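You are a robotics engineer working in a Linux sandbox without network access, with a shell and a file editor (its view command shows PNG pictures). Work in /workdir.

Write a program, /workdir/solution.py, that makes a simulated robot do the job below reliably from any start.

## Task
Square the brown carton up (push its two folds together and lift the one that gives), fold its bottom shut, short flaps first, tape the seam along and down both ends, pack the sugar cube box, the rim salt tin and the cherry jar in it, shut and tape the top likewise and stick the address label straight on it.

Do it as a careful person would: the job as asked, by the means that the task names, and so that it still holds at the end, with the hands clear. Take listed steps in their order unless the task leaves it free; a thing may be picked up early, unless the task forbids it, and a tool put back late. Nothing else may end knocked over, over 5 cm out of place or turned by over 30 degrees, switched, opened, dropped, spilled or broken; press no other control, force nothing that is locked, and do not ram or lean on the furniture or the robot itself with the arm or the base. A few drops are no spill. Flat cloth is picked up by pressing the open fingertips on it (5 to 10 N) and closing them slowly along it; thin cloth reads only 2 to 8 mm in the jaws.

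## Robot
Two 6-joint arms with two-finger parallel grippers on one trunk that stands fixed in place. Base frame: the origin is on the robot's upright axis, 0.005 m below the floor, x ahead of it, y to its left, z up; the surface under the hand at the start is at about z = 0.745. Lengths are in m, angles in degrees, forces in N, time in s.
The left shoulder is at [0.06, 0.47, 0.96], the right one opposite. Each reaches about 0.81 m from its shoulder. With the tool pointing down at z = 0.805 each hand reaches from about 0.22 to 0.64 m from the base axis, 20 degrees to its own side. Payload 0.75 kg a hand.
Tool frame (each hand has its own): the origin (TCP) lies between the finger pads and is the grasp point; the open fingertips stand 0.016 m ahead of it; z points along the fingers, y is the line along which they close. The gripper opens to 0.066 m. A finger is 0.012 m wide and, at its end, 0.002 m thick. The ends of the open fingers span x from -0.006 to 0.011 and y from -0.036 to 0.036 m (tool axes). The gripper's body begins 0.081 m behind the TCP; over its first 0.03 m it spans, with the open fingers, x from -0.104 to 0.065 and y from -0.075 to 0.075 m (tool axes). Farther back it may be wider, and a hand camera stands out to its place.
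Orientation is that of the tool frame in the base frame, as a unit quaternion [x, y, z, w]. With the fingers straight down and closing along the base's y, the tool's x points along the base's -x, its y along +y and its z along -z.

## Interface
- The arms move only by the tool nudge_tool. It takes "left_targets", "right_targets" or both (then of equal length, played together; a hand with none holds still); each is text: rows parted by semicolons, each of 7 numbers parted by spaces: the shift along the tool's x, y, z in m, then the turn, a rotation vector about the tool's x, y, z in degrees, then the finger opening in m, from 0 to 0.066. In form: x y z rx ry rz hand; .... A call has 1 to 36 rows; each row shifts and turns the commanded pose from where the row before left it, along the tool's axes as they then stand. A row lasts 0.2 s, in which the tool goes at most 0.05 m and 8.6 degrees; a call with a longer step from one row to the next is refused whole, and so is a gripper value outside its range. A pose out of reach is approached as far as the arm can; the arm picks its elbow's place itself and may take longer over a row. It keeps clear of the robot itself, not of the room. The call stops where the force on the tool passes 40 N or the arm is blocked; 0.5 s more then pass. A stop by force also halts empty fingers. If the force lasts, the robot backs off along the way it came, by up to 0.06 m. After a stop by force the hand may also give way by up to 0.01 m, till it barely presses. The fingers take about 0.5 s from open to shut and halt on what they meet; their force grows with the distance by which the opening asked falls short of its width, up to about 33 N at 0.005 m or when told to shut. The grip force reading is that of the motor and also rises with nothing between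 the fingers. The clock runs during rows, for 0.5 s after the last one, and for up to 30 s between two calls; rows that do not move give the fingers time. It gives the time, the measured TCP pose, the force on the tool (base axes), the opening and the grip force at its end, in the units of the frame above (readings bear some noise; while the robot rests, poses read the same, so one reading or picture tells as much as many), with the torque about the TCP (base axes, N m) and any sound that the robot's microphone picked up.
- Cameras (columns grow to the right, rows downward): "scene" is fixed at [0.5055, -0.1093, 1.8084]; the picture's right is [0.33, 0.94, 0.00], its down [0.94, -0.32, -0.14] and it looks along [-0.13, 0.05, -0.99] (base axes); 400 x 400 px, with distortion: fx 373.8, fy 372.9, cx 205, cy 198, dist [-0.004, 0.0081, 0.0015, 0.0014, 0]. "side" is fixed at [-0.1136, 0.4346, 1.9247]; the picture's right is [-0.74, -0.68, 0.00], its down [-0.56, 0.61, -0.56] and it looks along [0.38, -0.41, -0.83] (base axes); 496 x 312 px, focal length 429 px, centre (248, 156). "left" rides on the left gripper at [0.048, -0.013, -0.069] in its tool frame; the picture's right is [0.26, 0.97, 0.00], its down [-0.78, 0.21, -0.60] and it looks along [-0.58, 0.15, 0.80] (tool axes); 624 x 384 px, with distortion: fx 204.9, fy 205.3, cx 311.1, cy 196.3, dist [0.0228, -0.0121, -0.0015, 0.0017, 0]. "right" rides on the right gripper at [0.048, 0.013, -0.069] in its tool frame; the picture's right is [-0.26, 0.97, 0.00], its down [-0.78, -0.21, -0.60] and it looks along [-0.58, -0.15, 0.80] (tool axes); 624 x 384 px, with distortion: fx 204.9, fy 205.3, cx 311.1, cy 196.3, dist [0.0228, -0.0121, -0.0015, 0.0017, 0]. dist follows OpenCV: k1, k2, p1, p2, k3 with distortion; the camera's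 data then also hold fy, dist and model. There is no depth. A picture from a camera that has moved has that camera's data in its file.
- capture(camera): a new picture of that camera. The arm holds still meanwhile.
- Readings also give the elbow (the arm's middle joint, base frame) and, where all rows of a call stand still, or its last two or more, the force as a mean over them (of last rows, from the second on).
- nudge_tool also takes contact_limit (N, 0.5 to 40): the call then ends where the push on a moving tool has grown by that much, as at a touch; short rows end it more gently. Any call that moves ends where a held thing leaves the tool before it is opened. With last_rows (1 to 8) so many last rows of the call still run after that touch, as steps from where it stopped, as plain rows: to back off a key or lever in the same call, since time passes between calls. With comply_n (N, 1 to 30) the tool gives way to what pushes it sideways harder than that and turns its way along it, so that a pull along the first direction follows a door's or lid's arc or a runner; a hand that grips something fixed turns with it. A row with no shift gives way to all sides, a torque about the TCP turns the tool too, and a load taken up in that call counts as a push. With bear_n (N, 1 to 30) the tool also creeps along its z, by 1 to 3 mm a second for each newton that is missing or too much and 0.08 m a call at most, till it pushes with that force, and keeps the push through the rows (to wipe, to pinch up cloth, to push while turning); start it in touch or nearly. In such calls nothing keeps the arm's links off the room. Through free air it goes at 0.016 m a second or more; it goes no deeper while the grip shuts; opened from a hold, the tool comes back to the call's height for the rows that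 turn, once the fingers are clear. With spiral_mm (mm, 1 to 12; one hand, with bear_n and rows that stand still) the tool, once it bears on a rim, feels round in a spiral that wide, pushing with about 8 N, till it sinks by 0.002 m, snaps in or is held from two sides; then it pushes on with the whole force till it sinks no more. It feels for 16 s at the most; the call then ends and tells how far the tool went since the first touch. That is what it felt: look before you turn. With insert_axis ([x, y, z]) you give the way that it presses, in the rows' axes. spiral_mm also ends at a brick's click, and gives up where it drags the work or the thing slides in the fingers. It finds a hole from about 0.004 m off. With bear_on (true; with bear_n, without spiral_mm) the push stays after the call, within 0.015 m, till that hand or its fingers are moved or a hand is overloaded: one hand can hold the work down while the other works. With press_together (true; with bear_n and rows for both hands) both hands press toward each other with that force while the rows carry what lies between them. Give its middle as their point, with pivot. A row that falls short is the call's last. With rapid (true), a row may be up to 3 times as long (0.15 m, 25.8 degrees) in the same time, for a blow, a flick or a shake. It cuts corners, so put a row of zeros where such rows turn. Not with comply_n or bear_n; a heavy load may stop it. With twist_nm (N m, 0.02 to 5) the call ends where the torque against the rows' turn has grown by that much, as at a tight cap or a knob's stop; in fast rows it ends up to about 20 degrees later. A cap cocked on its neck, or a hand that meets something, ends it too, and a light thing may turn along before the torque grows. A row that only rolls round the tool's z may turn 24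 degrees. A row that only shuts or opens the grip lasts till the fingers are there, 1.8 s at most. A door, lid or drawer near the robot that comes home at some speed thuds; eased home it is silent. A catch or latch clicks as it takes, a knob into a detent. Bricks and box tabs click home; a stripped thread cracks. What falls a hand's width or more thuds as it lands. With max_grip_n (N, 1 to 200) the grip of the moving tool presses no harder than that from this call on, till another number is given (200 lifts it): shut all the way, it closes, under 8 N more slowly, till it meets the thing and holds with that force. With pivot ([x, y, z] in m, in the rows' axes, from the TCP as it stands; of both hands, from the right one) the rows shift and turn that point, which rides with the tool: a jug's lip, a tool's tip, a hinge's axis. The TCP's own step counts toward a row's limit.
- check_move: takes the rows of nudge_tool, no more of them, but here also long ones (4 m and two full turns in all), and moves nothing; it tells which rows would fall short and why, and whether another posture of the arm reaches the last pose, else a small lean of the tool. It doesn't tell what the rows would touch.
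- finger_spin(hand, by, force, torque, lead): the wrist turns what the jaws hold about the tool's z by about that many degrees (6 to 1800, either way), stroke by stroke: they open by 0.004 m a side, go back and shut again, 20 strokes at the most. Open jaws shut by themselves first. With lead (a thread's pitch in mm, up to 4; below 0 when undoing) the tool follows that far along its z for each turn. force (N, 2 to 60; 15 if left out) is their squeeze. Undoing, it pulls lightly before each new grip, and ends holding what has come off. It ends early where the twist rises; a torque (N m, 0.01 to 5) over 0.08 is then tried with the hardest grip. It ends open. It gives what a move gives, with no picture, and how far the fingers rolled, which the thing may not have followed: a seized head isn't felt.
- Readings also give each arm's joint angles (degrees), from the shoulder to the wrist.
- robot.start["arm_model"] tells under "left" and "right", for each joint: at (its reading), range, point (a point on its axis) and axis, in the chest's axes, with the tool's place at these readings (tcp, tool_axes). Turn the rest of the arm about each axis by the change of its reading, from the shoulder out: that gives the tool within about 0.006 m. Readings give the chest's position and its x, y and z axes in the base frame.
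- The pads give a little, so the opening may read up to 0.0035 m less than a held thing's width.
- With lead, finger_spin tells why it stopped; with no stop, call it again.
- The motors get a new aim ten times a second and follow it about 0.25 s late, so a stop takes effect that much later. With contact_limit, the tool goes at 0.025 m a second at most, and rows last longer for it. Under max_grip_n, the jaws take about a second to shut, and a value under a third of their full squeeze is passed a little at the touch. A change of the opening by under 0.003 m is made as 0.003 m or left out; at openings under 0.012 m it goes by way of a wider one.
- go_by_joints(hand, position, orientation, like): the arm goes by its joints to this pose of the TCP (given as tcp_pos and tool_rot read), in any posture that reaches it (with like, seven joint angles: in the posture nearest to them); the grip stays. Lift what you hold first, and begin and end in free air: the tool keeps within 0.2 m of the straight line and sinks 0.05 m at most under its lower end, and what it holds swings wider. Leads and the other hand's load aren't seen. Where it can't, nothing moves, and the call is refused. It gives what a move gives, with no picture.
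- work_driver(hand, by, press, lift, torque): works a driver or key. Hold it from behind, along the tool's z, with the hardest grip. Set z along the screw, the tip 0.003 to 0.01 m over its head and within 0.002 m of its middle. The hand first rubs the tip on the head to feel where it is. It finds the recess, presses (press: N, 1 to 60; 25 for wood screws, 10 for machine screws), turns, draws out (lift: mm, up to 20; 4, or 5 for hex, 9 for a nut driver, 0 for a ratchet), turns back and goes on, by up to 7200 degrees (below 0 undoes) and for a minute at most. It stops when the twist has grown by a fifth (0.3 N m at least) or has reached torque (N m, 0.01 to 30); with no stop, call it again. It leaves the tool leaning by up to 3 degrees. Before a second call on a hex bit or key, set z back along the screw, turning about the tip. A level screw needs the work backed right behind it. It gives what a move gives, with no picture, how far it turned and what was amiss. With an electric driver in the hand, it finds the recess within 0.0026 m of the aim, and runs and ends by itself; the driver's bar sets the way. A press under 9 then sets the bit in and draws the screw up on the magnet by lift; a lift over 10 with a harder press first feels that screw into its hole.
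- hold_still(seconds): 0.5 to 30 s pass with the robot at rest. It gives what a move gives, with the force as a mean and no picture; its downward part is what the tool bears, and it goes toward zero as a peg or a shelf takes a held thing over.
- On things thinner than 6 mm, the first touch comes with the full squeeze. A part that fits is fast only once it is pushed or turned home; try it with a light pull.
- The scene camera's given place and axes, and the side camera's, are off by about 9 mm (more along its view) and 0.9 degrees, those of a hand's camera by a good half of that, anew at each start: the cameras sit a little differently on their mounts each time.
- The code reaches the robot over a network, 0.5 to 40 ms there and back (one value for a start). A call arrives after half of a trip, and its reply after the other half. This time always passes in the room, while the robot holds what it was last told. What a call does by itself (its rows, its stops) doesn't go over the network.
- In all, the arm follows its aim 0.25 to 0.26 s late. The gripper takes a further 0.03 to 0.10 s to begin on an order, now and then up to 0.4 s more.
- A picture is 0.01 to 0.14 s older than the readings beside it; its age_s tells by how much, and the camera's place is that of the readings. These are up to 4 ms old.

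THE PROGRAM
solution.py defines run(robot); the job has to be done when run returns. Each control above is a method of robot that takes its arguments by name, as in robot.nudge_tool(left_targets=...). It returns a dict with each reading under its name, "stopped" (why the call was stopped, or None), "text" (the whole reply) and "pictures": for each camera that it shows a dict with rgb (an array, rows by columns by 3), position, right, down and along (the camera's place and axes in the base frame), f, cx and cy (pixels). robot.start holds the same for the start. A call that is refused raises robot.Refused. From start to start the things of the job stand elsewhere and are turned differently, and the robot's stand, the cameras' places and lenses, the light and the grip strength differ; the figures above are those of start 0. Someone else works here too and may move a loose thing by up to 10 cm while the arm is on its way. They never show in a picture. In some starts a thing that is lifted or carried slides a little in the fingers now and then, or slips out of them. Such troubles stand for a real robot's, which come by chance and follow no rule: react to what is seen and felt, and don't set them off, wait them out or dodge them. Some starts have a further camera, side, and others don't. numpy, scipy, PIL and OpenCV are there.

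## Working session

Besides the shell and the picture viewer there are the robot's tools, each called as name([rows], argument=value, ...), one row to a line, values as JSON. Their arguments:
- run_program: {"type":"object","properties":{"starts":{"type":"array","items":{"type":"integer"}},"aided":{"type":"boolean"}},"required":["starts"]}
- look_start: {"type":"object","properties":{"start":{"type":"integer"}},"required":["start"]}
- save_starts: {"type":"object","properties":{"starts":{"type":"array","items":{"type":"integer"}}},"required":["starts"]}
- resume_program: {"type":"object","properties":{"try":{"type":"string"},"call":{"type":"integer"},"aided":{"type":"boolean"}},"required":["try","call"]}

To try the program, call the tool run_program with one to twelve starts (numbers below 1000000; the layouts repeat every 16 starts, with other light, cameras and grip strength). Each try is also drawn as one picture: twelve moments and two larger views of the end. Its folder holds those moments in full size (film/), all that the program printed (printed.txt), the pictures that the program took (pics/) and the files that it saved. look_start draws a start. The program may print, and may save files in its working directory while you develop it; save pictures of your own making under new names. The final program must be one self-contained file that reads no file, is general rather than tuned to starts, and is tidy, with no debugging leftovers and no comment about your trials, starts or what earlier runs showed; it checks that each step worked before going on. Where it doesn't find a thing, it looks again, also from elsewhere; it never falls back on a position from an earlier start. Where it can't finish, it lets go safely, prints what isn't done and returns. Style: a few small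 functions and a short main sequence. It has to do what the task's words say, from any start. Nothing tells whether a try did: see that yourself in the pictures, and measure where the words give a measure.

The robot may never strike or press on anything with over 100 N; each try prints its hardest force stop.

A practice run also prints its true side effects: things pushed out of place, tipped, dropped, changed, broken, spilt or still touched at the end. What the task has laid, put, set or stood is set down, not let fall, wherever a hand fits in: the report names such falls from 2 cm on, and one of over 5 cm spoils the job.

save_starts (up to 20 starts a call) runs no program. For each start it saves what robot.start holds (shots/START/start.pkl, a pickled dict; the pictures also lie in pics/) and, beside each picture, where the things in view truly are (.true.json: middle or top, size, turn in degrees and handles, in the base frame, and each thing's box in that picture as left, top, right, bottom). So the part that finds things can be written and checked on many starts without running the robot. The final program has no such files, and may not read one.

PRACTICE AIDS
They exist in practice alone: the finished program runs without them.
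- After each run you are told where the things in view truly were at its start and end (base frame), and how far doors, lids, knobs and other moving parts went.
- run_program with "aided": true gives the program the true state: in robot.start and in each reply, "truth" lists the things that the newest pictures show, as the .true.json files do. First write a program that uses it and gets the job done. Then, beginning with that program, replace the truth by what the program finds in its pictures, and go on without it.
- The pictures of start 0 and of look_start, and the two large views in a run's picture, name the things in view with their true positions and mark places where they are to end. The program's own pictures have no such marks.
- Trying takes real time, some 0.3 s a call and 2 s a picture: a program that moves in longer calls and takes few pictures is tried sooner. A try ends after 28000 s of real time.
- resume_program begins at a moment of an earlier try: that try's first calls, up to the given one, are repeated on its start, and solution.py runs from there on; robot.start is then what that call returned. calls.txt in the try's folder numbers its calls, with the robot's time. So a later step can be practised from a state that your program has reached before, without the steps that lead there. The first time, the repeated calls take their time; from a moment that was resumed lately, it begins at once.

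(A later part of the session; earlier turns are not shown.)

```bash
cd /workdir && cat src/10_core.py src/28_cell.py src/30_plan.py
```

```text
"""Erects a flat carton, tapes its bottom, packs three goods, tapes its top and labels it."""
import contextlib
import copy
import itertools
from functools import cached_property

import cv2
import numpy as np
from numpy.lib.stride_tricks import sliding_window_view
from scipy.optimize import least_squares
from scipy.spatial.transform import Rotation

X, Y, Z = np.eye(3)
OPEN = 0.066
CLEAR = 1.16


class Failed(Exception):
    """A step did not work."""


class Cramped(Failed):
    """A motion was not begun, for lack of room."""


def require(condition, complaint):
    if not condition:
        raise Failed(complaint)


# ---------------------------------------------------------------- geometry

def unit(v):
    return np.asarray(v, float) / np.linalg.norm(v)


def shift(x=0.0, y=0.0, z=0.0):
    pose = np.eye(4)
    pose[:3, 3] = x, y, z
    return pose


def turn(axis, degrees, about=(0.0, 0.0, 0.0)):
    pose = np.eye(4)
    pose[:3, :3] = cv2.Rodrigues(unit(axis) * np.radians(degrees))[0]
    pose[:3, 3] = about - pose[:3, :3] @ about
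    return pose


def twist(six):
    """The pose given by a shift and a rotation vector."""
    pose = shift(*six[:3])
    pose[:3, :3] = cv2.Rodrigues(np.array(six[3:], float))[0]
    return pose


def place(x, y, z, yaw):
    return shift(x, y, z) @ turn(Z, yaw)


def inverse(pose):
    return np.linalg.inv(pose)


def apply(pose, points):
    return np.asarray(points, float) @ pose[:3, :3].T + pose[:3, 3]


def rotvec(pose):
    return Rotation.from_matrix(pose[:3, :3]).as_rotvec()


def yaw_of(pose):
    return np.degrees(np.arctan2(pose[1, 0], pose[0, 0]))


def wrap(degrees, period=360.0):
    return (degrees + period / 2) % period - period / 2


def heading(yaw, dip=0.0):
    """Unit vector with this bearing that points so many degrees below level."""
    yaw, dip = np.radians([yaw, dip])
    return np.array([np.cos(yaw) * np.cos(dip), np.sin(yaw) * np.cos(dip), -np.sin(dip)])


def tool(point, yaw, dip, roll=0.0):
    """Tool pose whose fingers point along heading(yaw, dip); at roll 0 they close level."""
    return shift(*point) @ turn(Z, yaw) @ turn(Y, 90 + dip) @ turn(Z, roll)


def tips(point, yaw, dip, roll=0.0):
    """As tool, but the point is where the fingertips end."""
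    return tool(point, yaw, dip, roll) @ shift(z=-0.016)


def between(a, b, share):
    pose = a @ twist(np.r_[0, 0, 0, rotvec(inverse(a) @ b) * share])
    pose[:3, 3] = a[:3, 3] + share * (b[:3, 3] - a[:3, 3])
    return pose


def alike(pose, other):
    """A level pose, turned half round if that brings it nearer to another."""
    return pose @ turn(Z, 180 * (pose[:3, 0] @ other[:3, 0] < 0))


def apart(a, b):
    """Distance and angle between two poses."""
    step = inverse(a) @ b
    return np.linalg.norm(step[:3, 3]), np.degrees(np.linalg.norm(rotvec(step)))


def divide(starts, routes, step, degrees):
    """Cuts routes of equal length into the same number of short straight steps."""
    fine = [[] for _ in routes]
    for goals in zip(*routes):
        count = 1 + int(max(max(np.divide(apart(a, b), (step, degrees))) for a, b in zip(starts, goals)))
        for poses, a, b in zip(fine, starts, goals):
            poses += [between(a, b, (i + 1) / count) for i in range(count)]
        starts = goals
    return fine


def grid(*axes):
    return np.stack(np.meshgrid(*axes, indexing="ij"), -1).reshape(-1, len(axes))


def around(pose, xs, ys, yaws=(0,)):
    """Poses shifted and turned from a pose in all these ways, the nearest first."""
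    changes = sorted(grid(xs, ys, yaws), key=lambda change: np.linalg.norm(change * (1, 1, 0.003)))
    return [shift(x, y) @ turn(Z, yaw, pose[:3, 3]) @ pose for x, y, yaw in changes]


def span(reach, pitch):
    return np.arange(-reach, reach + pitch / 2, pitch)


# ---------------------------------------------------------------- arms

UPPER_ARM, FOREARM, HAND = np.array([0.05955, 0.0, 0.3]), 0.3, 0.1997
JOINT_LOW = np.radians([-170, -98, 12, -171, -101, -171])
JOINT_HIGH = np.radians([170, 69.5, 161, 171, 122, 171])
PUSHING_ELBOW = np.radians(52)
FRICTION = np.radians([0.17, 1.12, 0.55, 0.2, 0.25, 0.2])
SAG = np.radians([0, 0.2, 0.125, 0.8, 0.45, 0])
STIFFNESS = np.array([160.0, 230.0, 400.0, 72.0, 110.0, 20.0])
FINGER_BALLS = np.array([(side * x, radius, z, radius) for side in (-1, 1) for x, z, radius in
                         ((0.005, 0.014, 0.002), (0.007, -0.004, 0.005), (0.01, -0.024, 0.009), (0.017, -0.054, 0.014))])
HAND_BALLS = [(x, y, -0.09, 0.015) for x in (-0.01, 0.01) for y in (-0.06, -0.03, 0.03, 0.06)] + [
    (0.054, -0.013, -0.084, 0.015), (0.054, 0.013, -0.084, 0.015), (-0.085, 0, -0.117, 0.03),
    (-0.005, 0, -0.125, 0.033), (-0.005, 0, -0.165, 0.033), (0, 0, -0.2, 0.035)]
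NO_LOAD = 0.0, np.zeros((1, 4))


def spin(axis, angle):
    c, s = np.cos(angle), np.sin(angle)
    return np.array([[[1, 0, 0], [0, c, -s], [0, s, c]],
                     [[c, 0, s], [0, 1, 0], [-s, 0, c]],
                     [[c, -s, 0], [s, c, 0], [0, 0, 1]]][axis])


class Arm:
    """Kinematics and servo model of one arm. Joint angles are true ones: reading plus offset.

    Its load is a mass and balls (x, y, z, radius) in the tool's frame, the first at the centre of gravity."""

    def __init__(self, side, start):
        self.side = side
        self.signs = np.array([-1, 1, 1, -1, 1, -1]) if side == "left" else np.ones(6)
        self.shoulder = np.add(start["chest position"], start["arm_model"][side]["point"][1])
        self.offset = np.zeros(6)
        self.load, self.held, self.taken = NO_LOAD, None, None
        self.grip = OPEN
        self.read(start)
        self.restart()

    def read(self, reply):
        self.reading = np.radians(np.delete(reply[self.side + "_joint angles"], 2)) * self.signs
        self.width = reply[self.side + "_grip_width"]
        self.force = np.array(reply[self.side + "_wrist_force"])

    def restart(self):
        self.sent, self.goal = self.fk(self.reading), self.reading.copy()
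        self.drift, self.push = np.zeros(6), np.zeros(3)

    @property
    def q(self):
        return self.goal + self.offset

    @property
    def aim(self):
        return self.fk(self.q)

    @property
    def pose(self):
        return self.fk(self.reading + self.offset)

    @property
    def lost_load(self):
        return self.load is not NO_LOAD and self.width < self.grip + 0.005

    def chain(self, q):
        """Tool pose, a point on each joint's axis, and the axes."""
        waist = spin(2, q[0])
        elbow = self.shoulder + waist @ spin(1, q[1]) @ UPPER_ARM
        fore = waist @ spin(1, q[1] + q[2] - np.pi / 2)
        wrist = elbow + FOREARM * fore[:, 0]
        hand = fore @ spin(0, q[3]) @ spin(1, q[4])
        pose = shift(*(wrist + HAND * hand[:, 0]))
        pose[:3, :3] = hand @ spin(0, q[5]) @ spin(1, np.pi / 2)
        points = np.array([self.shoulder, self.shoulder, elbow, wrist, wrist, wrist])
        return pose, points, np.array([Z, waist[:, 1], waist[:, 1], fore[:, 0], hand[:, 1], hand[:, 0]])

    def fk(self, q):
        return self.chain(q)[0]

    def balls(self, q):
        """Balls that fill the forearm, the hand and its load."""
        pose, points, _ = self.chain(q)
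        finger = FINGER_BALLS + (0, self.grip / 2, 0, 0)
        balls = np.vstack([finger, finger * (1, -1, 1, 1), HAND_BALLS, self.load[1]])
        forearm = np.linspace(points[3], points[2], 8)[1:5]
        return np.r_[np.c_[apply(pose, balls[:, :3]), balls[:, 3]], np.c_[forearm, [0.028] * 4]]

    def leeway(self, path):
        """About how far the hand could stray from a path before a joint reached its end or the wrist came straight."""
        q = np.array(path) - self.offset
        bend = np.min(q[:, 4] * np.sign(q[0, 4])) - 0.06
        return min(0.2 * np.min([q - JOINT_LOW, JOINT_HIGH - q]), 0.2 * bend, 1 - np.cos((q[:, 2].min() - JOINT_LOW[2]) / 2))

    def postures(self, pose):
        """The joint angles that give a pose, with the wrist bent either way."""
        wrist = pose[:3, 3] - HAND * pose[:3, 2] - self.shoulder
        out, span, upper = np.hypot(*wrist[:2]), np.linalg.norm(wrist), np.linalg.norm(UPPER_ARM)
        if not 0.1 < span < upper + FOREARM:
            return []
        lean = np.arctan2(out, wrist[2]) - np.arccos((upper ** 2 + span ** 2 - FOREARM ** 2) / (2 * upper * span))
        a, b = np.arctan2(wrist[1], wrist[0]), lean - np.arctan2(UPPER_ARM[0], UPPER_ARM[2])
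        c = (np.arctan2(out - upper * np.sin(lean), wrist[2] - upper * np.cos(lean)) - b) % (2 * np.pi)
        m = (spin(2, a) @ spin(1, b + c - np.pi / 2)).T @ pose[:3, :3] @ spin(1, -np.pi / 2)
        both = np.array([[a, b, c, np.arctan2(s * m[1, 0], -s * m[2, 0]), s * np.arccos(np.clip(m[0, 0], -1, 1)),
                          np.arctan2(s * m[0, 1], s * m[0, 2])] for s in (1, -1)])
        return [q for q in both if np.all((q - self.offset > JOINT_LOW) & (q - self.offset < JOINT_HIGH))]

    def ik(self, pose, near=None):
        """The posture for a pose that continues from `near`; None if there is none."""
        near = self.q if near is None else near
        return next((q for q in self.postures(pose) if abs(q[3] - near[3]) < np.pi / 2 and abs(q[5] - near[5]) < 2), None)

    def follows(self, q, route):
        """Whether the arm can go along the whole route from posture q."""
        for pose in divide([self.fk(q)], [route], 0.05, 12)[0]:
            q = self.ik(pose, q)
            if q is None:
                return False
        return True

    def entry(self, route):
        """The nearest posture from which the whole route can be followed."""
        for q in sorted(self.postures(route[0]), key=lambda q: np.abs(q - self.q).sum()):
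            if self.follows(q, route):
                return q
        raise Failed("the %s arm does not reach" % self.side)

    def climb(self, q, height):
        """Postures that take the hand from q straight up to a height, with the wrist held stiff."""
        path = [q]
        for _ in range(25):
            pose, points, axes = self.chain(path[-1])
            rise = min(height - min(pose[2, 3], points[3, 2]), 0.035)
            if rise < 0.005:
                break
            rates = np.cross(axes[:3], pose[:3, 3] - points[:3])
            change = np.linalg.solve(rates @ rates.T + 0.001 * np.eye(3), rates @ Z * rise)
            path.append(np.clip(path[-1] + np.r_[change, 0, 0, 0], JOINT_LOW + self.offset, JOINT_HIGH + self.offset))
        return path

    def order(self, q):
        """The pose to command so that the joints come to rest at q despite friction and weight."""
        pose, points, axes = self.chain(q)
        elbow, wrist = points[2], points[3]
        links = [(0.79, 0.25 * self.shoulder + 0.75 * elbow, 2), (0.73, 0.38 * elbow + 0.62 * wrist, 3),
                 (0.67, apply(pose, [-0.01, 0, -0.114]), 6)]

        def torque(mass, centre, joints=6):
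            return 9.81 * mass * np.sum(np.cross(points - centre, Z) * axes, 1) * (np.arange(6) < joints)

        self.drift = np.clip(self.drift + (q - self.q) / np.radians(0.1), -1, 1)
        self.goal = q - self.offset
        strain = torque(self.load[0], apply(pose, self.load[1][0, :3])) - np.cross(axes, pose[:3, 3] - points) @ self.push
        sag = SAG * sum(torque(*link) for link in links) + strain / STIFFNESS
        return self.fk(np.minimum(self.goal + self.drift * FRICTION - sag, JOINT_HIGH + 0.007))

    def rows(self, order, count):
        """Rows of nudge_tool that take the commanded pose to `order`."""
        start, rows = self.sent, []
        for i in range(count):
            step = inverse(self.sent) @ between(start, order, (i + 1) / count)
            rows.append(" ".join("%.6f" % v for v in (*step[:3, 3], *np.degrees(rotvec(step)), self.grip)))
            self.sent = self.sent @ step
        return rows


class Rig:
    """Both arms, moved in true base coordinates."""

    def __init__(self, robot):
        self.robot = robot
        self.arms = self.left, self.right = Arm("left", robot.start), Arm("right", robot.start)

    def note(self, reply):
        for arm in self.arms:
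            arm.read(reply)
        return reply

    def wait(self):
        self.note(self.robot.hold_still(seconds=0.5))

    def send(self, paths, slowness=1, **options):
        """Has the robot run joint paths together. False if it stops short."""
        rows = {arm: [] for arm in paths}
        for i in range(max(map(len, paths.values()))):
            goals = {arm: path[min(i, len(path) - 1)] for arm, path in paths.items()}
            swing = max(np.abs(q - arm.q).max() for arm, q in goals.items()) / np.radians(10)
            orders = {arm: arm.order(q) for arm, q in goals.items()}
            count = 1 + int(max(swing, *(max(np.divide(apart(arm.sent, orders[arm]), (0.049, 8.5))) for arm in paths)))
            for arm in paths:
                rows[arm] += arm.rows(orders[arm], count * slowness)
        for i in range(0, max(map(len, rows.values())), 36):
            targets = {arm.side + "_targets": ";".join(rows[arm][i:i + 36]) for arm in paths}
            reply = self.note(self.robot.nudge_tool(**targets, **options))
            if reply["stopped"] or "out of reach" in reply["text"]:
                return False
        return True

    def play(self, paths, **options):
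        """Runs joint paths together. After a stop, which the joints' friction alone can cause, it goes on more slowly."""
        for slowness in (1, 2, 4, 4):
            if self.send(paths, slowness, **options):
                return
            paths = {arm: paths.get(arm, [arm.q]) for arm in self.arms}
            for arm in self.arms:
                self.resync(arm)
            require(not any(arm.lost_load for arm in paths), "something has slipped out of the fingers")
            done = max(np.argmin(np.abs(np.subtract(path, arm.q)).sum(1)) for arm, path in paths.items())
            paths = {arm: path[min(done, len(path) - 1):] for arm, path in paths.items()}
        raise Failed("a move was cut short")

    def jump(self, arm, q):
        """Lets the robot find its own way to a posture. False if it finds none."""
        before = arm.goal, arm.drift
        pose = arm.order(q)
        try:
            self.note(self.robot.go_by_joints(hand=arm.side, position=pose[:3, 3].tolist(),
                                              orientation=Rotation.from_matrix(pose[:3, :3]).as_quat().tolist(),
                                              like=np.insert(np.degrees(arm.goal) * arm.signs, 2, 0).tolist()))
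        except self.robot.Refused:
            arm.goal, arm.drift = before
            return False
        arm.sent = pose
        return True

    def resync(self, arm):
        """Makes the commanded pose known, where the arm now stands."""
        push = arm.push
        arm.restart()
        self.jump(arm, arm.q)
        if push.any():
            arm.push = push
            self.send({arm: [arm.q]})

    def trace(self, routes, step, degrees):
< truncated lines 374-378 >
...[-1]))
                if paths[arm][-1] is None:
                    raise Failed("the %s arm does not reach" % arm.side)
        return {arm: path[1:] + path[-1:] for arm, path in paths.items()}

    def move(self, routes, step=0.01, degrees=5.0):
        self.play(self.trace(routes, step, degrees))

    def swing(self, goals, degrees=6.0):
        """Takes each arm to its joint angles by turning all joints evenly."""
        count = 1 + int(max(np.abs(q - arm.q).max() for arm, q in goals.items()) / np.radians(degrees))
        self.play({arm: [*np.linspace(arm.q, q, count + 1)[1:], q] for arm, q in goals.items()})

    def rise(self, *arms, height=CLEAR):
        self.play({arm: arm.climb(arm.q, height) for arm in arms})

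    def park(self, arm):
        """Takes a hand out of the other's way."""
        self.rise(arm)
        self.swing({arm: arm.q * (0, 1, 1, 1, 1, 1)})

    def enter(self, routes, height=CLEAR):
        """Brings each hand to the first pose of its route, in a posture that suits all of it."""
        self.descend({arm: arm.entry(route) for arm, route in routes.items()}, height)

    def descend(self, goals, height=CLEAR):
        """Takes each arm to its joint angles from above."""
        self.rise(*goals, height=height)
        descents = {arm: arm.climb(q, height)[::-1] for arm, q in goals.items()}
        for arm, path in descents.items():
            if path[0][4] * arm.q[4] > 0.05 or not self.jump(arm, path[0]):
                self.swing({arm: path[0]})
        self.play(descents)

    def settle(self, arm):
        """Makes up for what a hand has come to rest beside its aim."""
        lag = (arm.aim - arm.pose)[:3, 3]
        require(lag[2] > -0.015, "the fingers have landed on something")
        self.move({arm: [shift(*lag[:2]) @ arm.aim]})

    def jaws(self, arm, width, force=200):
        arm.grip = width
        self.play({arm: [arm.q] * 3}, max_grip_n=force)

    def bear(self, arm, newtons):
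        """Has a hand press down where it stands, until told otherwise."""
        for arm.push in np.linspace(arm.push, -newtons * Z, 3)[1:]:
            self.move({arm: [arm.aim]})


class Cell(Rig):
    """The robot with its cameras and what it knows of its table."""

    def __init__(self, robot):
        super().__init__(robot)
        self.cameras = {arm: Camera(arm.side if arm else "scene", robot.start, arm) for arm in (*self.arms, None)}
        self.things = known_things()
        self.carton = self.things.pop("flat")
        self.table = self.gun_home = self.views = None

    def besides(self, *things):
        return [thing for thing in (self.carton, *self.things.values()) if thing not in things]

    def leave(self, room):
        """Tells a rehearsal of a margin."""

    def fill(self, points, radii=0.0):
        """Tells a rehearsal that something will pass through these points."""

    def avoid(self, arm, thing):
        """Tells a rehearsal that a hand should now be clear of a thing which it touches at other times."""

    def stand(self, points):
        """Tells a rehearsal that these points need the table under them."""

    def holds(self, arm, low, high, name):
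        require(low < arm.width < high, "the hand does not hold the " + name)

    def put_back(self, arm):
        """Sets a hand's load down where it was taken."""
        path = arm.climb(arm.taken, arm.fk(arm.taken)[2, 3] + 0.105)
        if apart(arm.aim, arm.fk(arm.taken))[0] > 0.12:
            self.descend({arm: path[-1]})
        self.swing({arm: arm.taken}, 0.6)
        arm.load = NO_LOAD
        self.jaws(arm, min(arm.width + 0.024, OPEN))
        self.play({arm: path})

    def let_go(self, *arms):
        """Frees hands after a step that went wrong, as far as they can move."""
        for arm in arms:
            arm.push = np.zeros(3)
            with contextlib.suppress(Failed):
                if arm.load is not NO_LOAD and not arm.lost_load:
                    self.put_back(arm)
                arm.load = NO_LOAD
                self.jaws(arm, max(arm.grip, 0.02))
                self.move({arm: [shift(z=0.01) @ arm.aim @ shift(z=-0.03)]})
            with contextlib.suppress(Failed):
                self.park(arm)

    def feel(self, steps, count, give, free=np.inf):
        """Moves hands on by small steps until they lag by `give` more than in free air. Gives their lag in free air."""
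        def lag():
            return sum((arm.aim - arm.pose)[:3, 3] @ unit(step) for arm, step in steps.items())

        for _ in range(count):
            if lag() > free + give:
                return free
            self.move({arm: [shift(*step) @ arm.aim] for arm, step in steps.items()})
            free = min(free, lag())
        raise Failed("the fingers met nothing")

    def touch_table(self, arm):
        """Corrects an arm's height by touching the table."""
        lever = np.linalg.norm((arm.aim[:3, 3] - arm.shoulder)[:2])
        self.feel({arm: -0.004 * lever * Z}, 20, 0.001 + 0.015 * lever ** 2)
        corners = apply(arm.pose, grid((-0.006, 0.006), (-arm.grip / 2, arm.grip / 2), [0.016]))
        error = corners[:, 2].min() - self.carton.pose[2, 3]
        require(error < 0.006, "the fingers do not get down to the table")
        arm.shoulder, arm.sent, arm.goal = arm.shoulder - error * Z, shift(z=-error) @ arm.sent, arm.reading

    def look(self, *arms):
        self.wait()
        return [self.cameras[arm].look(self.robot) for arm in arms]

    def watch(self, arms, point, distance, swerve=0):
        """Turns empty hands toward a point from some distance."""
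        self.rise(*arms)
        for arm in arms:
            arm.grip = OPEN
        self.enter({arm: [viewpoint(arm, point, distance, swerve)] for arm in arms})

    def find(self, thing, views, near, reach, arms):
        """Finds a thing in some views, and looks again from elsewhere while they do not show it."""
        swerves = [-25, 25, 0]
        while not (views and thing.spot(views, near, reach)):
            require(swerves, "the %s is not to be seen" % thing.name)
            self.watch(arms, near, 0.36, swerves.pop())
            views += self.look(*arms, None)

    def confirm(self, arm, thing):
        """Takes a last look at a thing under the hand. Fails, after finding it anew, if it has been moved."""
        before = thing.pose
        seen = thing.spot(self.look(arm), before[:3, 3], 0.06, yaw_of(before))
        if not seen or np.any(np.greater(apart(before, thing.pose), (0.018, 12))):
            self.find(thing, [], before[:3, 3], 0.2, [arm])
            raise Failed("the %s has been moved" % thing.name)

    def locate(self, *shapes, arms=None):
        """Finds the carton near where it should be, in the one of these shapes that fits best."""
        arms, views = arms or self.arms, []
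        for swerve in (0, 25, -25):
            self.watch(arms, apply(shapes[0].pose, 0.06 * Z), 0.37, swerve)
            views += self.look(*arms, None)
            fits = [fit_carton(views, shape) for shape in shapes]
            best = np.argmax([hits for *_, hits in fits])
            if fits[best][2] > 25 * len(views):
                self.carton, self.views = shapes[best], views
                self.carton.pose, self.carton.skew, _ = fits[best]
                return self.carton
        raise Failed("the carton is not to be seen")

    def shows(self, marks):
        """Whether the carton had these marks on it when it was last located."""
        (x, y, z), steps = self.carton.frame[:3, 3], span(0.008, 0.004)
        return search(self.views, marks, z, x + steps, y + steps, [yaw_of(self.carton.pose)])[1] > 0.4


def viewpoint(arm, point, distance, swerve):
    """A pose within easy reach in which the hand points at a point."""
    bearing = np.degrees(np.arctan2(*(point - arm.shoulder)[1::-1])) + swerve
    for dip in (62, 52, 72, 44, 82, 36, 92):
        pose = tool(point, bearing, dip) @ shift(0.12 * distance, 0, -distance)
        if any(arm.leeway([q]) > 0.01 and (arm.chain(q)[1][3] - arm.shoulder) @ heading(bearing) > 0.1 for q in arm.postures(pose)):
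            break
    return pose


def fit_carton(views, carton):
    """The carton's pose and skew in degrees as the views show it, and how many points of its outline agree."""
    poses = around(carton.pose, span(0.12, 0.015), span(0.12, 0.015), span(28, 7))
    corners, scores = np.array([apply(pose, carton.corners) for pose in poses]), np.zeros(len(poses))
    for view in views:
        mixes, _, normals = outline(view, corners[0])
        pixels = view.project(mixes @ corners)
        for gap in (0.008, 0.02):
            step = normals * gap * view.camera.focal / np.linalg.norm(mixes @ corners[0] - view.pose[:3, 3], axis=1)[:, None]
            inner, outer = (sample(view.figure, pixels + side * step) for side in (-1, 1))
            scores += np.nansum(inner - outer, 1) + np.nansum(np.minimum(inner - 0.7, 0), 1)
    rough = poses[np.argmax(scores)]

    def body(numbers):
        x, y, yaw, skew = numbers
        return apply(rough @ place(x, y, 0, yaw), carton.corners + np.radians(skew) * carton.shear)

    (x, y, yaw, skew), hits = fit_edges(views, body, np.array([0.02, 0.02, 8, 5]), (14, 8, 5, 4))
    return rough @ place(x, y, 0, yaw), skew, hits


def find_table(views, things):
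    """An outline around the things that keeps well inside the table, which is paler than card and than the floor."""
    middles = np.array([thing.pose[:3, 3] for thing in things])
    xs, ys = (np.arange(row.min() - reach, row.max() + reach, 0.01) for row, reach in zip(middles.T, (0.25, 0.14)))
    spots = grid(xs, ys, middles[:1, 2]).reshape(len(xs), len(ys), 3)
    tones = np.array([sample(view.tone, view.project(spots)) - view.camera.card for view in views])
    brown, pale = tones @ WARM > -0.2, (tones @ WARM < -0.2) & (tones @ BRIGHT > 0)
    inside = cv2.erode((pale.sum(0) > 2 * brown.sum(0) + 1).astype(np.uint8), np.ones((5, 5))) > 0
    return cv2.convexHull(np.r_[spots[inside], middles][:, :2].astype(np.float32))


def survey(cell):
    """Looks over the whole table, calibrates the robot and finds everything."""
    for arm in cell.arms:
        cell.resync(arm)
    cell.rise(*cell.arms)
    views = []
    for i, pair in enumerate(SURVEY):
        cell.swing({arm: arm.postures(tool(view[:3], *view[3:]))[0] for arm, view in zip(cell.arms, pair)})
        views += cell.look(*cell.arms, *[None] * (i % 6 == 1))
    flat = cell.carton
    cell.find(flat, views, np.array([0.38, -0.16, 0.74]), 0.24, cell.arms)
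    flat.pose = calibrate(views, flat.pose)
    for name, thing in cell.things.items():
        x, y = {"gun": (0.45, -0.58), "leaflet": (0.7, -0.25)}.get(name, (0.45, 0.18))
        cell.find(thing, views, np.array([x, y, flat.pose[2, 3]]), 0.32, [cell.left if y > 0 else cell.right])
    cell.table, cell.gun_home = find_table(views, cell.besides()), cell.things["gun"].pose


# ---------------------------------------------------------------- planning

AMPLE = 0.015
ROBOT_BASE = [(-0.3, -0.8, 0.78), (0.186, 0.8, 0.846)]


class Rehearsal(Rig):
    """Goes through motions in thought and keeps the least room that they leave. Fails where that gets too small."""

    def __init__(self, cell, things, least):
        self.arms = self.left, self.right = [copy.copy(arm) for arm in cell.arms]
        self.cell, self.things, self.least, self.room = cell, things, least, AMPLE
        solids = [(np.eye(4), np.array(ROBOT_BASE))] + [(thing.pose, box) for thing in things for box in thing.boxes]
        self.frames = np.array([inverse(pose @ shift(*box.mean(0))) for pose, box in solids])
        self.halves = np.array([np.diff(box, axis=0) / 2 for _, box in solids])

    def leave(self, room):
        self.room = min(self.room, room)
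        require(self.room > self.least, "there is no room")

    def also(self, motion, options, things=None):
        """Counts the room that a separate motion has at best."""
        self.leave(rehearse(self.cell, motion, options, self.things if things is None else things, self.least)[1])

    def fill(self, points, radii=0.0):
        out = np.abs(points @ self.frames[:, :3, :3].transpose(0, 2, 1) + self.frames[:, None, :3, 3]) - self.halves
        self.leave(np.min(np.linalg.norm(np.maximum(out, 0), axis=2) + np.minimum(out.max(2), 0) - radii))

    def avoid(self, arm, thing):
        other, balls = Rehearsal(self.cell, [thing], self.least), arm.balls(arm.q)
        other.fill(balls[:, :3], balls[:, 3])
        self.leave(other.room)

    def stand(self, points):
        self.leave(min(cv2.pointPolygonTest(self.cell.table, (x, y), True) for x, y, _ in points) - 0.005)

    def look(self, *arms):
        return []

    def confirm(self, arm, thing):
        pass

    def holds(self, arm, low, high, name):
        pass

    def feel(self, steps, count, give, free=None):
        self.move({arm: [shift(*count / 3 * step) @ arm.aim] for arm, step in steps.items()})

    def touch_table(self, arm):
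        self.stand([arm.aim[:3, 3]])
        self.move({arm: [shift(z=-0.012) @ arm.aim]})

    def trace(self, routes, step, degrees):
        paths = super().trace(routes, 0.03, 12)
        self.leave(min(arm.leeway([arm.q, *path]) for arm, path in paths.items()))
        return paths

    def play(self, paths, **options):
        for arm, path in paths.items():
            balls = np.vstack([arm.balls(q) for q in path])
            self.fill(balls[:, :3], balls[:, 3])
            self.jump(arm, path[-1])
        left, right = (arm.balls(arm.q) for arm in self.arms)
        self.leave(0.005 + np.min(np.linalg.norm(left[:, None, :3] - right[:, :3], axis=2) - left[:, 3:] - right[:, 3]))

    def jump(self, arm, q):
        arm.goal = arm.reading = q - arm.offset
        return True

    def swing(self, goals, degrees=None):
        super().swing(goals, 15)


def rehearse(cell, motion, options, things, least=-0.004):
    """The best of the first options for a motion among some things, and the room it leaves. The less room, the more are tried."""
    best = None
    for i, option in enumerate(options):
        rehearsal = Rehearsal(cell, things, least)
        with contextlib.suppress(Failed):
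            motion(rehearsal, *option)
            best, least = (option, rehearsal.room), rehearsal.room + 0.001
        if best and least >= 0.8 * AMPLE * 0.99 ** i:
            break
    if not best:
        raise Cramped("there is no room to " + motion.__name__.replace("_", " "))
    return best


def possible(cell, motion, options, things, least):
    try:
        return rehearse(cell, motion, options, things, least)[0]
    except Failed:
        return None


def choose(cell, motion, options, things, least=-0.004):
    return rehearse(cell, motion, options, things, least)[0]


def perform(cell, motion, options, things, least=-0.004):
    option = choose(cell, motion, options, things, least)
    motion(cell, *option)
    return option
```

```bash
cd /workdir && W=2000 sh fl.sh 117 | grep -E '^(28|31|220|222|223):' | cut -c1-1500; cat src/50_tape.py src/45_flaps.py
```

```text
220:  sq131 st166 cr200 pl227 shut261 tape333 up393 pack_one441 FAILED the hand does not hold the rim salt tin [pack_one, pack, move_away, remove, h, move_good, holds, require] fail452 FAILED the rim salt tin has been moved [pack_one, pack, move_away, remove, h, move_good, reach_good, confirm] fail484 pack_one548 pack_one574 cr591 pl654 shut688 tape748 label850 return_gun869 
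222:  sq132 st179 cr213 pl241 shut275 tape347 up411 FAILED the sugar cube box has been moved [pack_one, pack, h, move_good, reach_good, confirm] fail445 pack_one508 pack_one534 pack_one581 cr598 #618 None the left wrist #620 None the left wrist pl631 shut665 tape725 label794 return_gun813 
223:  sq136 st183 cr217 pl246 shut280 tape341 up434 pack_one481 FAILED the hand does not hold the cherry jar [pack_one, pack, h, move_good, holds, require] fail492 FAILED the cherry jar has been moved [pack_one, pack, h, move_good, reach_good, confirm] fail524 FAILED the sugar cube box has been moved [pack_one, pack, h, move_good, reach_good, confirm] fail575 pack_one618 pack_one665 #667 None left hand out  cr685 pl715 shut749 tape809 label878 return_gun897 
28:  sq131 st162 cr196 pl223 shut257 tape330 up389 FAILED the hand does not hold the sugar cube box [pack_one, pack, h, move_good, holds, require] fail421 FAILED the sugar cube box has been moved [pack_one, pack, h, move_good, reach_good, confirm] fail453 FAILED the sugar cube box has been moved [pack_one, pack, move_away, remove, h, move_good, reach_good, confirm] fail485 FAILED the sugar cube box has been moved [pack_one, pack, move_away, remove, h, move_good, reach_good, confirm] fail517 FAILED the sugar cube box has been moved [pack_one, pack, move_away, remove, h, move_good, reach_good, confirm] fail549 Stopped because the sugar cube box has been moved 
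31:  sq93 st146 cr180 pl209 shut243 FAILED there is no room to run tape [tape, rehearse] fail256 FAILED there is no room to run tape [tape, rehearse] fail289 FAILED there is no room to run tape [tape, rehearse] fail321 FAILED the right arm does not reach [tape, run_tape, move, move, trace] fail358 FAILED there is no room to run tape [tape, rehearse] fail388 Stopped because there is no room to run tape 


# ---------------------------------------------------------------- the tape gun

GUN_GRASP = tips([-0.034, -0.019, 0.0186], 0, 56, 180)
GUN_PADS, GUN_HUB = (-0.033, 0, 0.022), ring(0.038, 0.053, 0.036, 0.008, 100)
GUN_BALLS = np.array([(0.01, 0, 0.029, 0), (-0.14, -0.019, 0.029, 0.018), (-0.1, -0.019, 0.029, 0.018), (0.11, -0.025, 0.029, 0.028),
                      (0.14, -0.051, 0.012, 0.013), (0.14, -0.051, 0.046, 0.013),
                      *((*point, 0.031) for point in ring(0.027, 0.029, 0.033, 0.008, 6))])
TAPED = [(line(-0.11, 0.11, 0, SHUT), line(-0.11, 0.11, y, SHUT), WARM, 0.25) for y in (-0.05, 0.05)]
ROLLER, ON_WALL, ON_TOP = shift(0.14, -0.051, 0.029), LONG + 0.0125, SHUT + 0.012


def shove_gun(rig, gun, end, roll):
    """Slides the tape gun over the table by its handle."""
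    right, grasp = rig.right, tips([-0.052, -0.019, 0.018], 0, 90, roll)
    rig.stand(apply(end, [(0.033, 0.008, 0), (-0.06, 0, 0)]))
    right.grip = 0.05
    rig.enter({right: [shift(z=0.15) @ gun.pose @ grasp, gun.pose @ grasp, end @ grasp]})
    rig.confirm(right, gun)
    rig.move({right: [gun.pose @ shift(z=0.05) @ grasp, gun.pose @ grasp]})
    rig.jaws(right, 0)
    rig.holds(right, 0.015, 0.028, gun.name)
    rig.move({right: [between(gun.pose, end, share) @ grasp for share in (0.5, 1)]}, step=0.008, degrees=2)
    rig.jaws(right, 0.05)
    rig.move({right: [shift(z=0.15) @ end @ grasp]}, step=0.02)


def hold_gun(arm, seat):
    """Notes that a hand holds the tape gun at a pose in the tool's frame."""
    arm.held, arm.load = seat, (0.42, np.c_[apply(seat, GUN_BALLS[:, :3]), GUN_BALLS[:, 3]])


def check_gun(rig):
    """Measures how the tape gun has slid and swung in the fingers, by the outline of its roll's red hub."""
    right = rig.right
    rig.holds(right, 0.015, 0.028, "tape gun")
    for view in rig.look(right):
        view.figure = np.clip((view.tone - view.camera.card) @ RED / 0.5, 0, 1.1)
        fits = []
        for rough in (-10, 0, 10, 20):
            def seat(numbers):
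                return inverse(GUN_GRASP) @ shift(*numbers[:3]) @ turn(Y, rough + numbers[3], GUN_PADS)

            numbers, hits = fit_edges([view], lambda trial: apply(right.pose @ seat(trial), GUN_HUB),
                                      np.array([0.01, 0.004, 0.01, 10]), (36, 24, 14, 8, 5, 4))
            fits.append((hits, seat(numbers * (1, 0, 1, 1))))
        hits, seat = max(fits, key=lambda fit: fit[0])
        require(hits > 14, "the tape gun has slipped in the fingers")
        hold_gun(right, seat)


def take_gun(rig, gun):
    """Lifts the tape gun by its handle, close to the roll."""
    right = rig.right
    right.grip = 0.045
    rig.enter({right: [gun.pose @ shift(-0.03, 0, 0.15) @ GUN_GRASP, gun.pose @ GUN_GRASP]})
    rig.confirm(right, gun)
    rig.move({right: [gun.pose @ shift(z=0.07) @ GUN_GRASP, gun.pose @ GUN_GRASP]})
    rig.settle(right)
    rig.jaws(right, 0)
    rig.holds(right, 0.015, 0.028, gun.name)
    right.taken = right.q
    hold_gun(right, inverse(GUN_GRASP))
    rig.move({right: [gun.pose @ shift(z=0.09) @ GUN_GRASP]}, step=0.008)
    check_gun(rig)


def return_gun(cell):
    gun = cell.things["gun"]
    cell.find(gun, [], gun.pose[:3, 3], 0.1, [cell.right])
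    if np.any(np.greater(apart(gun.pose, cell.gun_home), (0.025, 12))):
        perform(cell, remove, removals(gun, cell.gun_home), cell.besides(gun))
        gun.pose = cell.gun_home
        cell.confirm(cell.right, gun)


def roller_at(frame, seat, x, z, angle, push_x=0.0, push_z=0.0):
    """The hand's pose that has the gun's roller at (x, z) of the carton with its handle at an angle from the way it goes,
    allowing for how the grip gives under the roller's push."""
    handle = -heading(0, angle)
    roller = shift(x, 0, z)
    roller[:3, :3] = np.column_stack([-handle, np.cross(Y, handle), -Y])
    hand, push = roller @ inverse(seat @ ROLLER), np.array([push_x, 0, push_z])
    pads = apply(hand, (0, 0, 0.012))
    return frame @ shift(*0.002 * push) @ turn(hand[:3, 0], 20 * np.cross(roller[:3, 3] - pads, push) @ hand[:3, 0], pads) @ hand


def run_tape(rig, frame, angle, aside):
    """Rolls tape up the far end wall, along the seam and down the near one, and cuts it, while the left hand holds the carton."""
    left, right = rig.arms
    low = max(0.015, ROBOT_BASE[1][2] - 0.031 - frame[2, 3])
    onto = [(0.16, 0.12, 100), (0.155, 0.012, angle), (ON_WALL, 0.012, angle)]
    up = [(ON_WALL, 0.012, angle, -4.5), (ON_WALL, 0.048, angle, -4.5), (ON_WALL, ON_TOP, angle - 8, -3),
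          (0.095, ON_TOP, 84, 0, -6), (0.06, ON_TOP, 80, 0, -6)]
    along = [(-0.122, ON_TOP, 80, 0, -6), (-0.122, ON_TOP, 78), (-0.13, ON_TOP, 45), (-0.141, 0.064, 25), (-0.142, 0.04, 22),
             (-ON_WALL, 0.04, 22, 4.5), (-ON_WALL, low, 22, 4.5)]
    cut = [(-0.142, low, 40), (-0.15, 0, 65), (-0.165, -0.015, 75)]

    def route(stages):
        return [roller_at(frame, right.held, *stage) for stage in stages]

    rig.enter({right: route(onto + up + along + cut)})
    check_gun(rig)
    rig.move({right: route(onto)})
    rig.leave(0.1 * (right.goal[2] - PUSHING_ELBOW))
    rig.bear(left, 18)
    rig.move({right: route(up)}, step=0.005, degrees=2.5)
    rig.bear(left, 0)
    left.grip, beside = 0.0, frame @ tips([-0.03, 0.066, 0.06], -35, 32, -30)
    rig.move({left: [shift(z=0.025) @ left.aim, shift(z=0.02) @ beside, beside]})
    rig.bear(left, 22)
    rig.move({right: route(along)}, step=0.005, degrees=2.5)
    away = frame @ shift(*-0.075 * heading(-aside)) @ inverse(frame) @ route(cut)[-1]
    rig.move({right: [*route(cut), away]}, step=0.006, degrees=3)
    rig.move({right: [shift(z=0.06) @ away, *route([(-0.17, 0.11, 75), (0.05, 0.12, 80)])]}, step=0.015)
    rig.bear(left, 0)
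    rig.move({left: [shift(z=0.03) @ beside @ shift(z=-0.03)]})


# ---------------------------------------------------------------- folding the flaps

def on_flap(inward, angle, reach, along, gap):
    """A point a gap outside the flap that folds along `inward`, when that is folded by an angle."""
    cos, sin = np.cos(np.radians(angle)), np.sin(np.radians(angle))
    hinge = -inward * (0.122, 0.087, 0) + Z * (0.056 if inward[1] else 0.0515) + along * np.abs(np.cross(Z, inward))
    return hinge + reach * (sin * inward + cos * Z) + gap * (sin * Z - cos * inward)


def crease_short_flaps(rig, frame, fold, roll):
    """Folds both short flaps in by an angle and lets them spring back. With a roll, the right hand pushes with a pad."""
    left, right = rig.arms
    left.grip, right.grip = OPEN, 0.05 if roll else 0.0

    def left_tips(angle, gap):
        return tips(on_flap(X, angle, 0.064, 0, gap + 0.003), 0, np.interp(angle, (0, 30, 70), (3, 21, 55)))

    def right_tips(angle, gap):
        side = 0.002 if roll else np.interp(angle, (0, 90), (0.012, 0.003))
        return shift(-right.grip / 2) @ tips(on_flap(-X, angle, np.interp(angle, (0, 60), (0.068, 0.061)), 0, gap + side), 0, 90, roll)

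    def routes(stages):
        return {left: [frame @ left_tips(*stage) for stage in stages], right: [frame @ right_tips(*stage) for stage in stages]}

    folding = routes([(0, 0.022), *((angle, 0) for angle in range(0, fold + 1, 10))])
    rig.enter(folding)
    rig.move(folding, step=0.008)
    rig.move(routes([(angle, 0) for angle in range(fold, fold // 3, -12)]), step=0.008)
    rig.move({left: [shift(z=0.01) @ left.aim @ shift(z=-0.06)], right: [shift(z=0.07) @ right.aim]}, step=0.02)


def press_front_flap(rig, frame):
    right = rig.right
    route = [frame @ tips(on_flap(Y, angle, np.interp(angle, (40, 70), (0.071, 0.062)), np.interp(angle, (70, 80), (-0.07, 0.05)), gap),
                          90, np.interp(angle, (0, 60, 80, 90), (45, 60, 60, 80)))
             for angle, gap in ((0, 0.04), *((angle, 0.002) for angle in range(0, 91, 10)))]
    right.grip = 0.03
    rig.enter({right: route}, frame[2, 3] + 0.19)
    rig.move({right: route})


def press_back_flap(rig, frame):
    """Presses the back flap down with the left hand, which stays astride the seam and relieves the right."""
    left = rig.left
    route = [frame @ tips(on_flap(-Y, angle, 0.065, -0.048, gap), -28, 40) @ shift(y=-0.034)
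             for angle, gap in ((25, 0.03), *((angle, 0.004) for angle in range(30, 91, 10)))]
    left.grip = OPEN
    rig.enter({left: route}, frame[2, 3] + 0.19)
    rig.move({left: route})
    rig.bear(left, 8)
    rig.rise(rig.right)


def fold_long_flaps(rig, frame):
    """Folds the long flaps over the short ones, which the right hand holds down meanwhile."""
    left, right = rig.arms
    pinch = [frame @ shift(x, 0.087, 0.056) @ turn(X, angle) @ tips([0, 0, 0.06], 0, 12)
             for x, angle in ((-0.17, 0), *((-0.09, angle) for angle in range(0, 71, 10)))]
    wedge = [frame @ shift(0.065, y, z) @ turn(X, 30) @ tips([0, 0, 0], 0, 51, -90) @ shift(y=0.019)
             for y, z in ((0.027, 0.19), (0.027, 0.047), (0.013, 0.097), (0.013, 0.19))]
    left.grip, right.grip = 0.05, 0.036
    rig.enter({left: pinch}, frame[2, 3] + 0.1)
    rig.move({left: pinch[1:2]})
    rig.jaws(left, 0)
    rig.holds(left, 0.0005, 0.008, "flap")
    rig.enter({right: wedge}, frame[2, 3] + 0.19)
    rig.move({right: wedge[1:2]})
    rig.move({left: pinch[1:6]}, step=0.008, degrees=4)
    rig.move({right: wedge[2:]})
    rig.move({left: pinch[6:]}, step=0.008, degrees=4)
    press_front_flap(rig, frame)
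    rig.jaws(left, 0.02)
    rig.move({left: [left.aim @ shift(z=-0.07)]})
    press_back_flap(rig, frame)


def bring_carton(cell, yaws, work):
    """Slides the carton to the handiest place at one of these angles with room for some work on it, unless it has that.

    If one slide does not get it there, it is taken half of the way first."""
    carton = cell.carton

    def ways(end, share):
        return [(carton, between(carton.pose, end, share), corner, dip, aslant)
                for corner in (1, -1) for dip, aslant in ((9, 45), (35, 45), (9, 25), (30, 25), (45, 30))]

    def work_on_the_carton(rig, end, share):
        rig.fill(apply(end, carton.points))
        work(rig, carton.at(end))
        rig.also(slide, ways(end, share))

    for least, worth in ((0.005, (0.015, 5)), (0.001, (0.008, 3)), *[(-0.003, (0.004, 2))] * 3):
        if min(yaws) - 6 < yaw_of(carton.pose) < max(yaws) + 6 and possible(cell, work, [(carton,)], cell.besides(carton), least):
            return carton
        try:
            end, share = make_room(cell, work_on_the_carton, itertools.product(work_places(carton, yaws), [1]))
        except Cramped:
            end, share = make_room(cell, work_on_the_carton, itertools.product(work_places(carton, yaws), [0.5]))
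        if np.any(np.greater(apart(carton.pose, end), worth)):
            _, carton.pose, *_ = perform(cell, slide, ways(end, share), cell.besides(carton))
            cell.locate(carton)
    raise Failed("the carton does not slide")


def creasings(carton):
    """The options for each pass over the short flaps. An untaped carton gets a gentle one first."""
    passes = ((30, (90, -90)), (110, [0]))[SHUT in carton.ends:]
    return [[(carton.frame, fold, roll) for roll in rolls] for fold, rolls in passes]


def room_to_crease(rig, carton):
    """Counts the room for creasing a carton that may come to stand a little turned."""
    for yaw in (4, -4):
        for options in creasings(carton.at(carton.pose @ turn(Z, yaw)))[::-1]:
            rig.also(crease_short_flaps, options)


def crease(cell):
    """Folds the short flaps at the carton's upper end."""
    carton = cell.carton
    for i in range(len(creasings(carton))):
        if not possible(cell, crease_short_flaps, creasings(carton)[i], cell.besides(carton), -0.001):
            bring_carton(cell, ACROSS, room_to_crease)
        perform(cell, crease_short_flaps, creasings(carton)[i], cell.besides(carton))
        cell.locate(carton)


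def place_for_taping(cell):
    def close(rig, carton):
        fold_long_flaps(rig, carton.frame)
        for droop in (21, 0):
            hold_gun(rig.right, inverse(GUN_GRASP) @ turn(Y, droop, GUN_PADS))
            run_tape(rig, carton.frame, 106, 15)

    bring_carton(cell, ASLANT, close)


def shut(cell):
    """Folds the long flaps down; the left hand stays on them."""
    carton = cell.carton
    fold_long_flaps(cell, carton.frame)
    cell.locate(Carton(carton.pose, 0, carton.ends[0], SHUT), arms=[cell.right])


def tape(cell):
    """Tapes the seam. If the left hand has had to let go of the flaps, they are pressed down again first."""
    carton, gun = cell.carton, cell.things["gun"]
    if not cell.left.push.any():
        if cell.shows(TAPED):
            return
        press_front_flap(cell, carton.frame)
        press_back_flap(cell, carton.frame)
        cell.locate(carton, arms=[cell.right])
    free(cell, gun, take_gun, lambda moved: [(moved,)])
    take_gun(cell, gun)
    perform(cell, run_tape, itertools.product([carton.frame], (118, 106), (0, 15, 30)), cell.besides(carton, gun))
    cell.put_back(cell.right)
    cell.locate(carton)
    require(cell.shows(TAPED), "the tape is not on the seam")
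```

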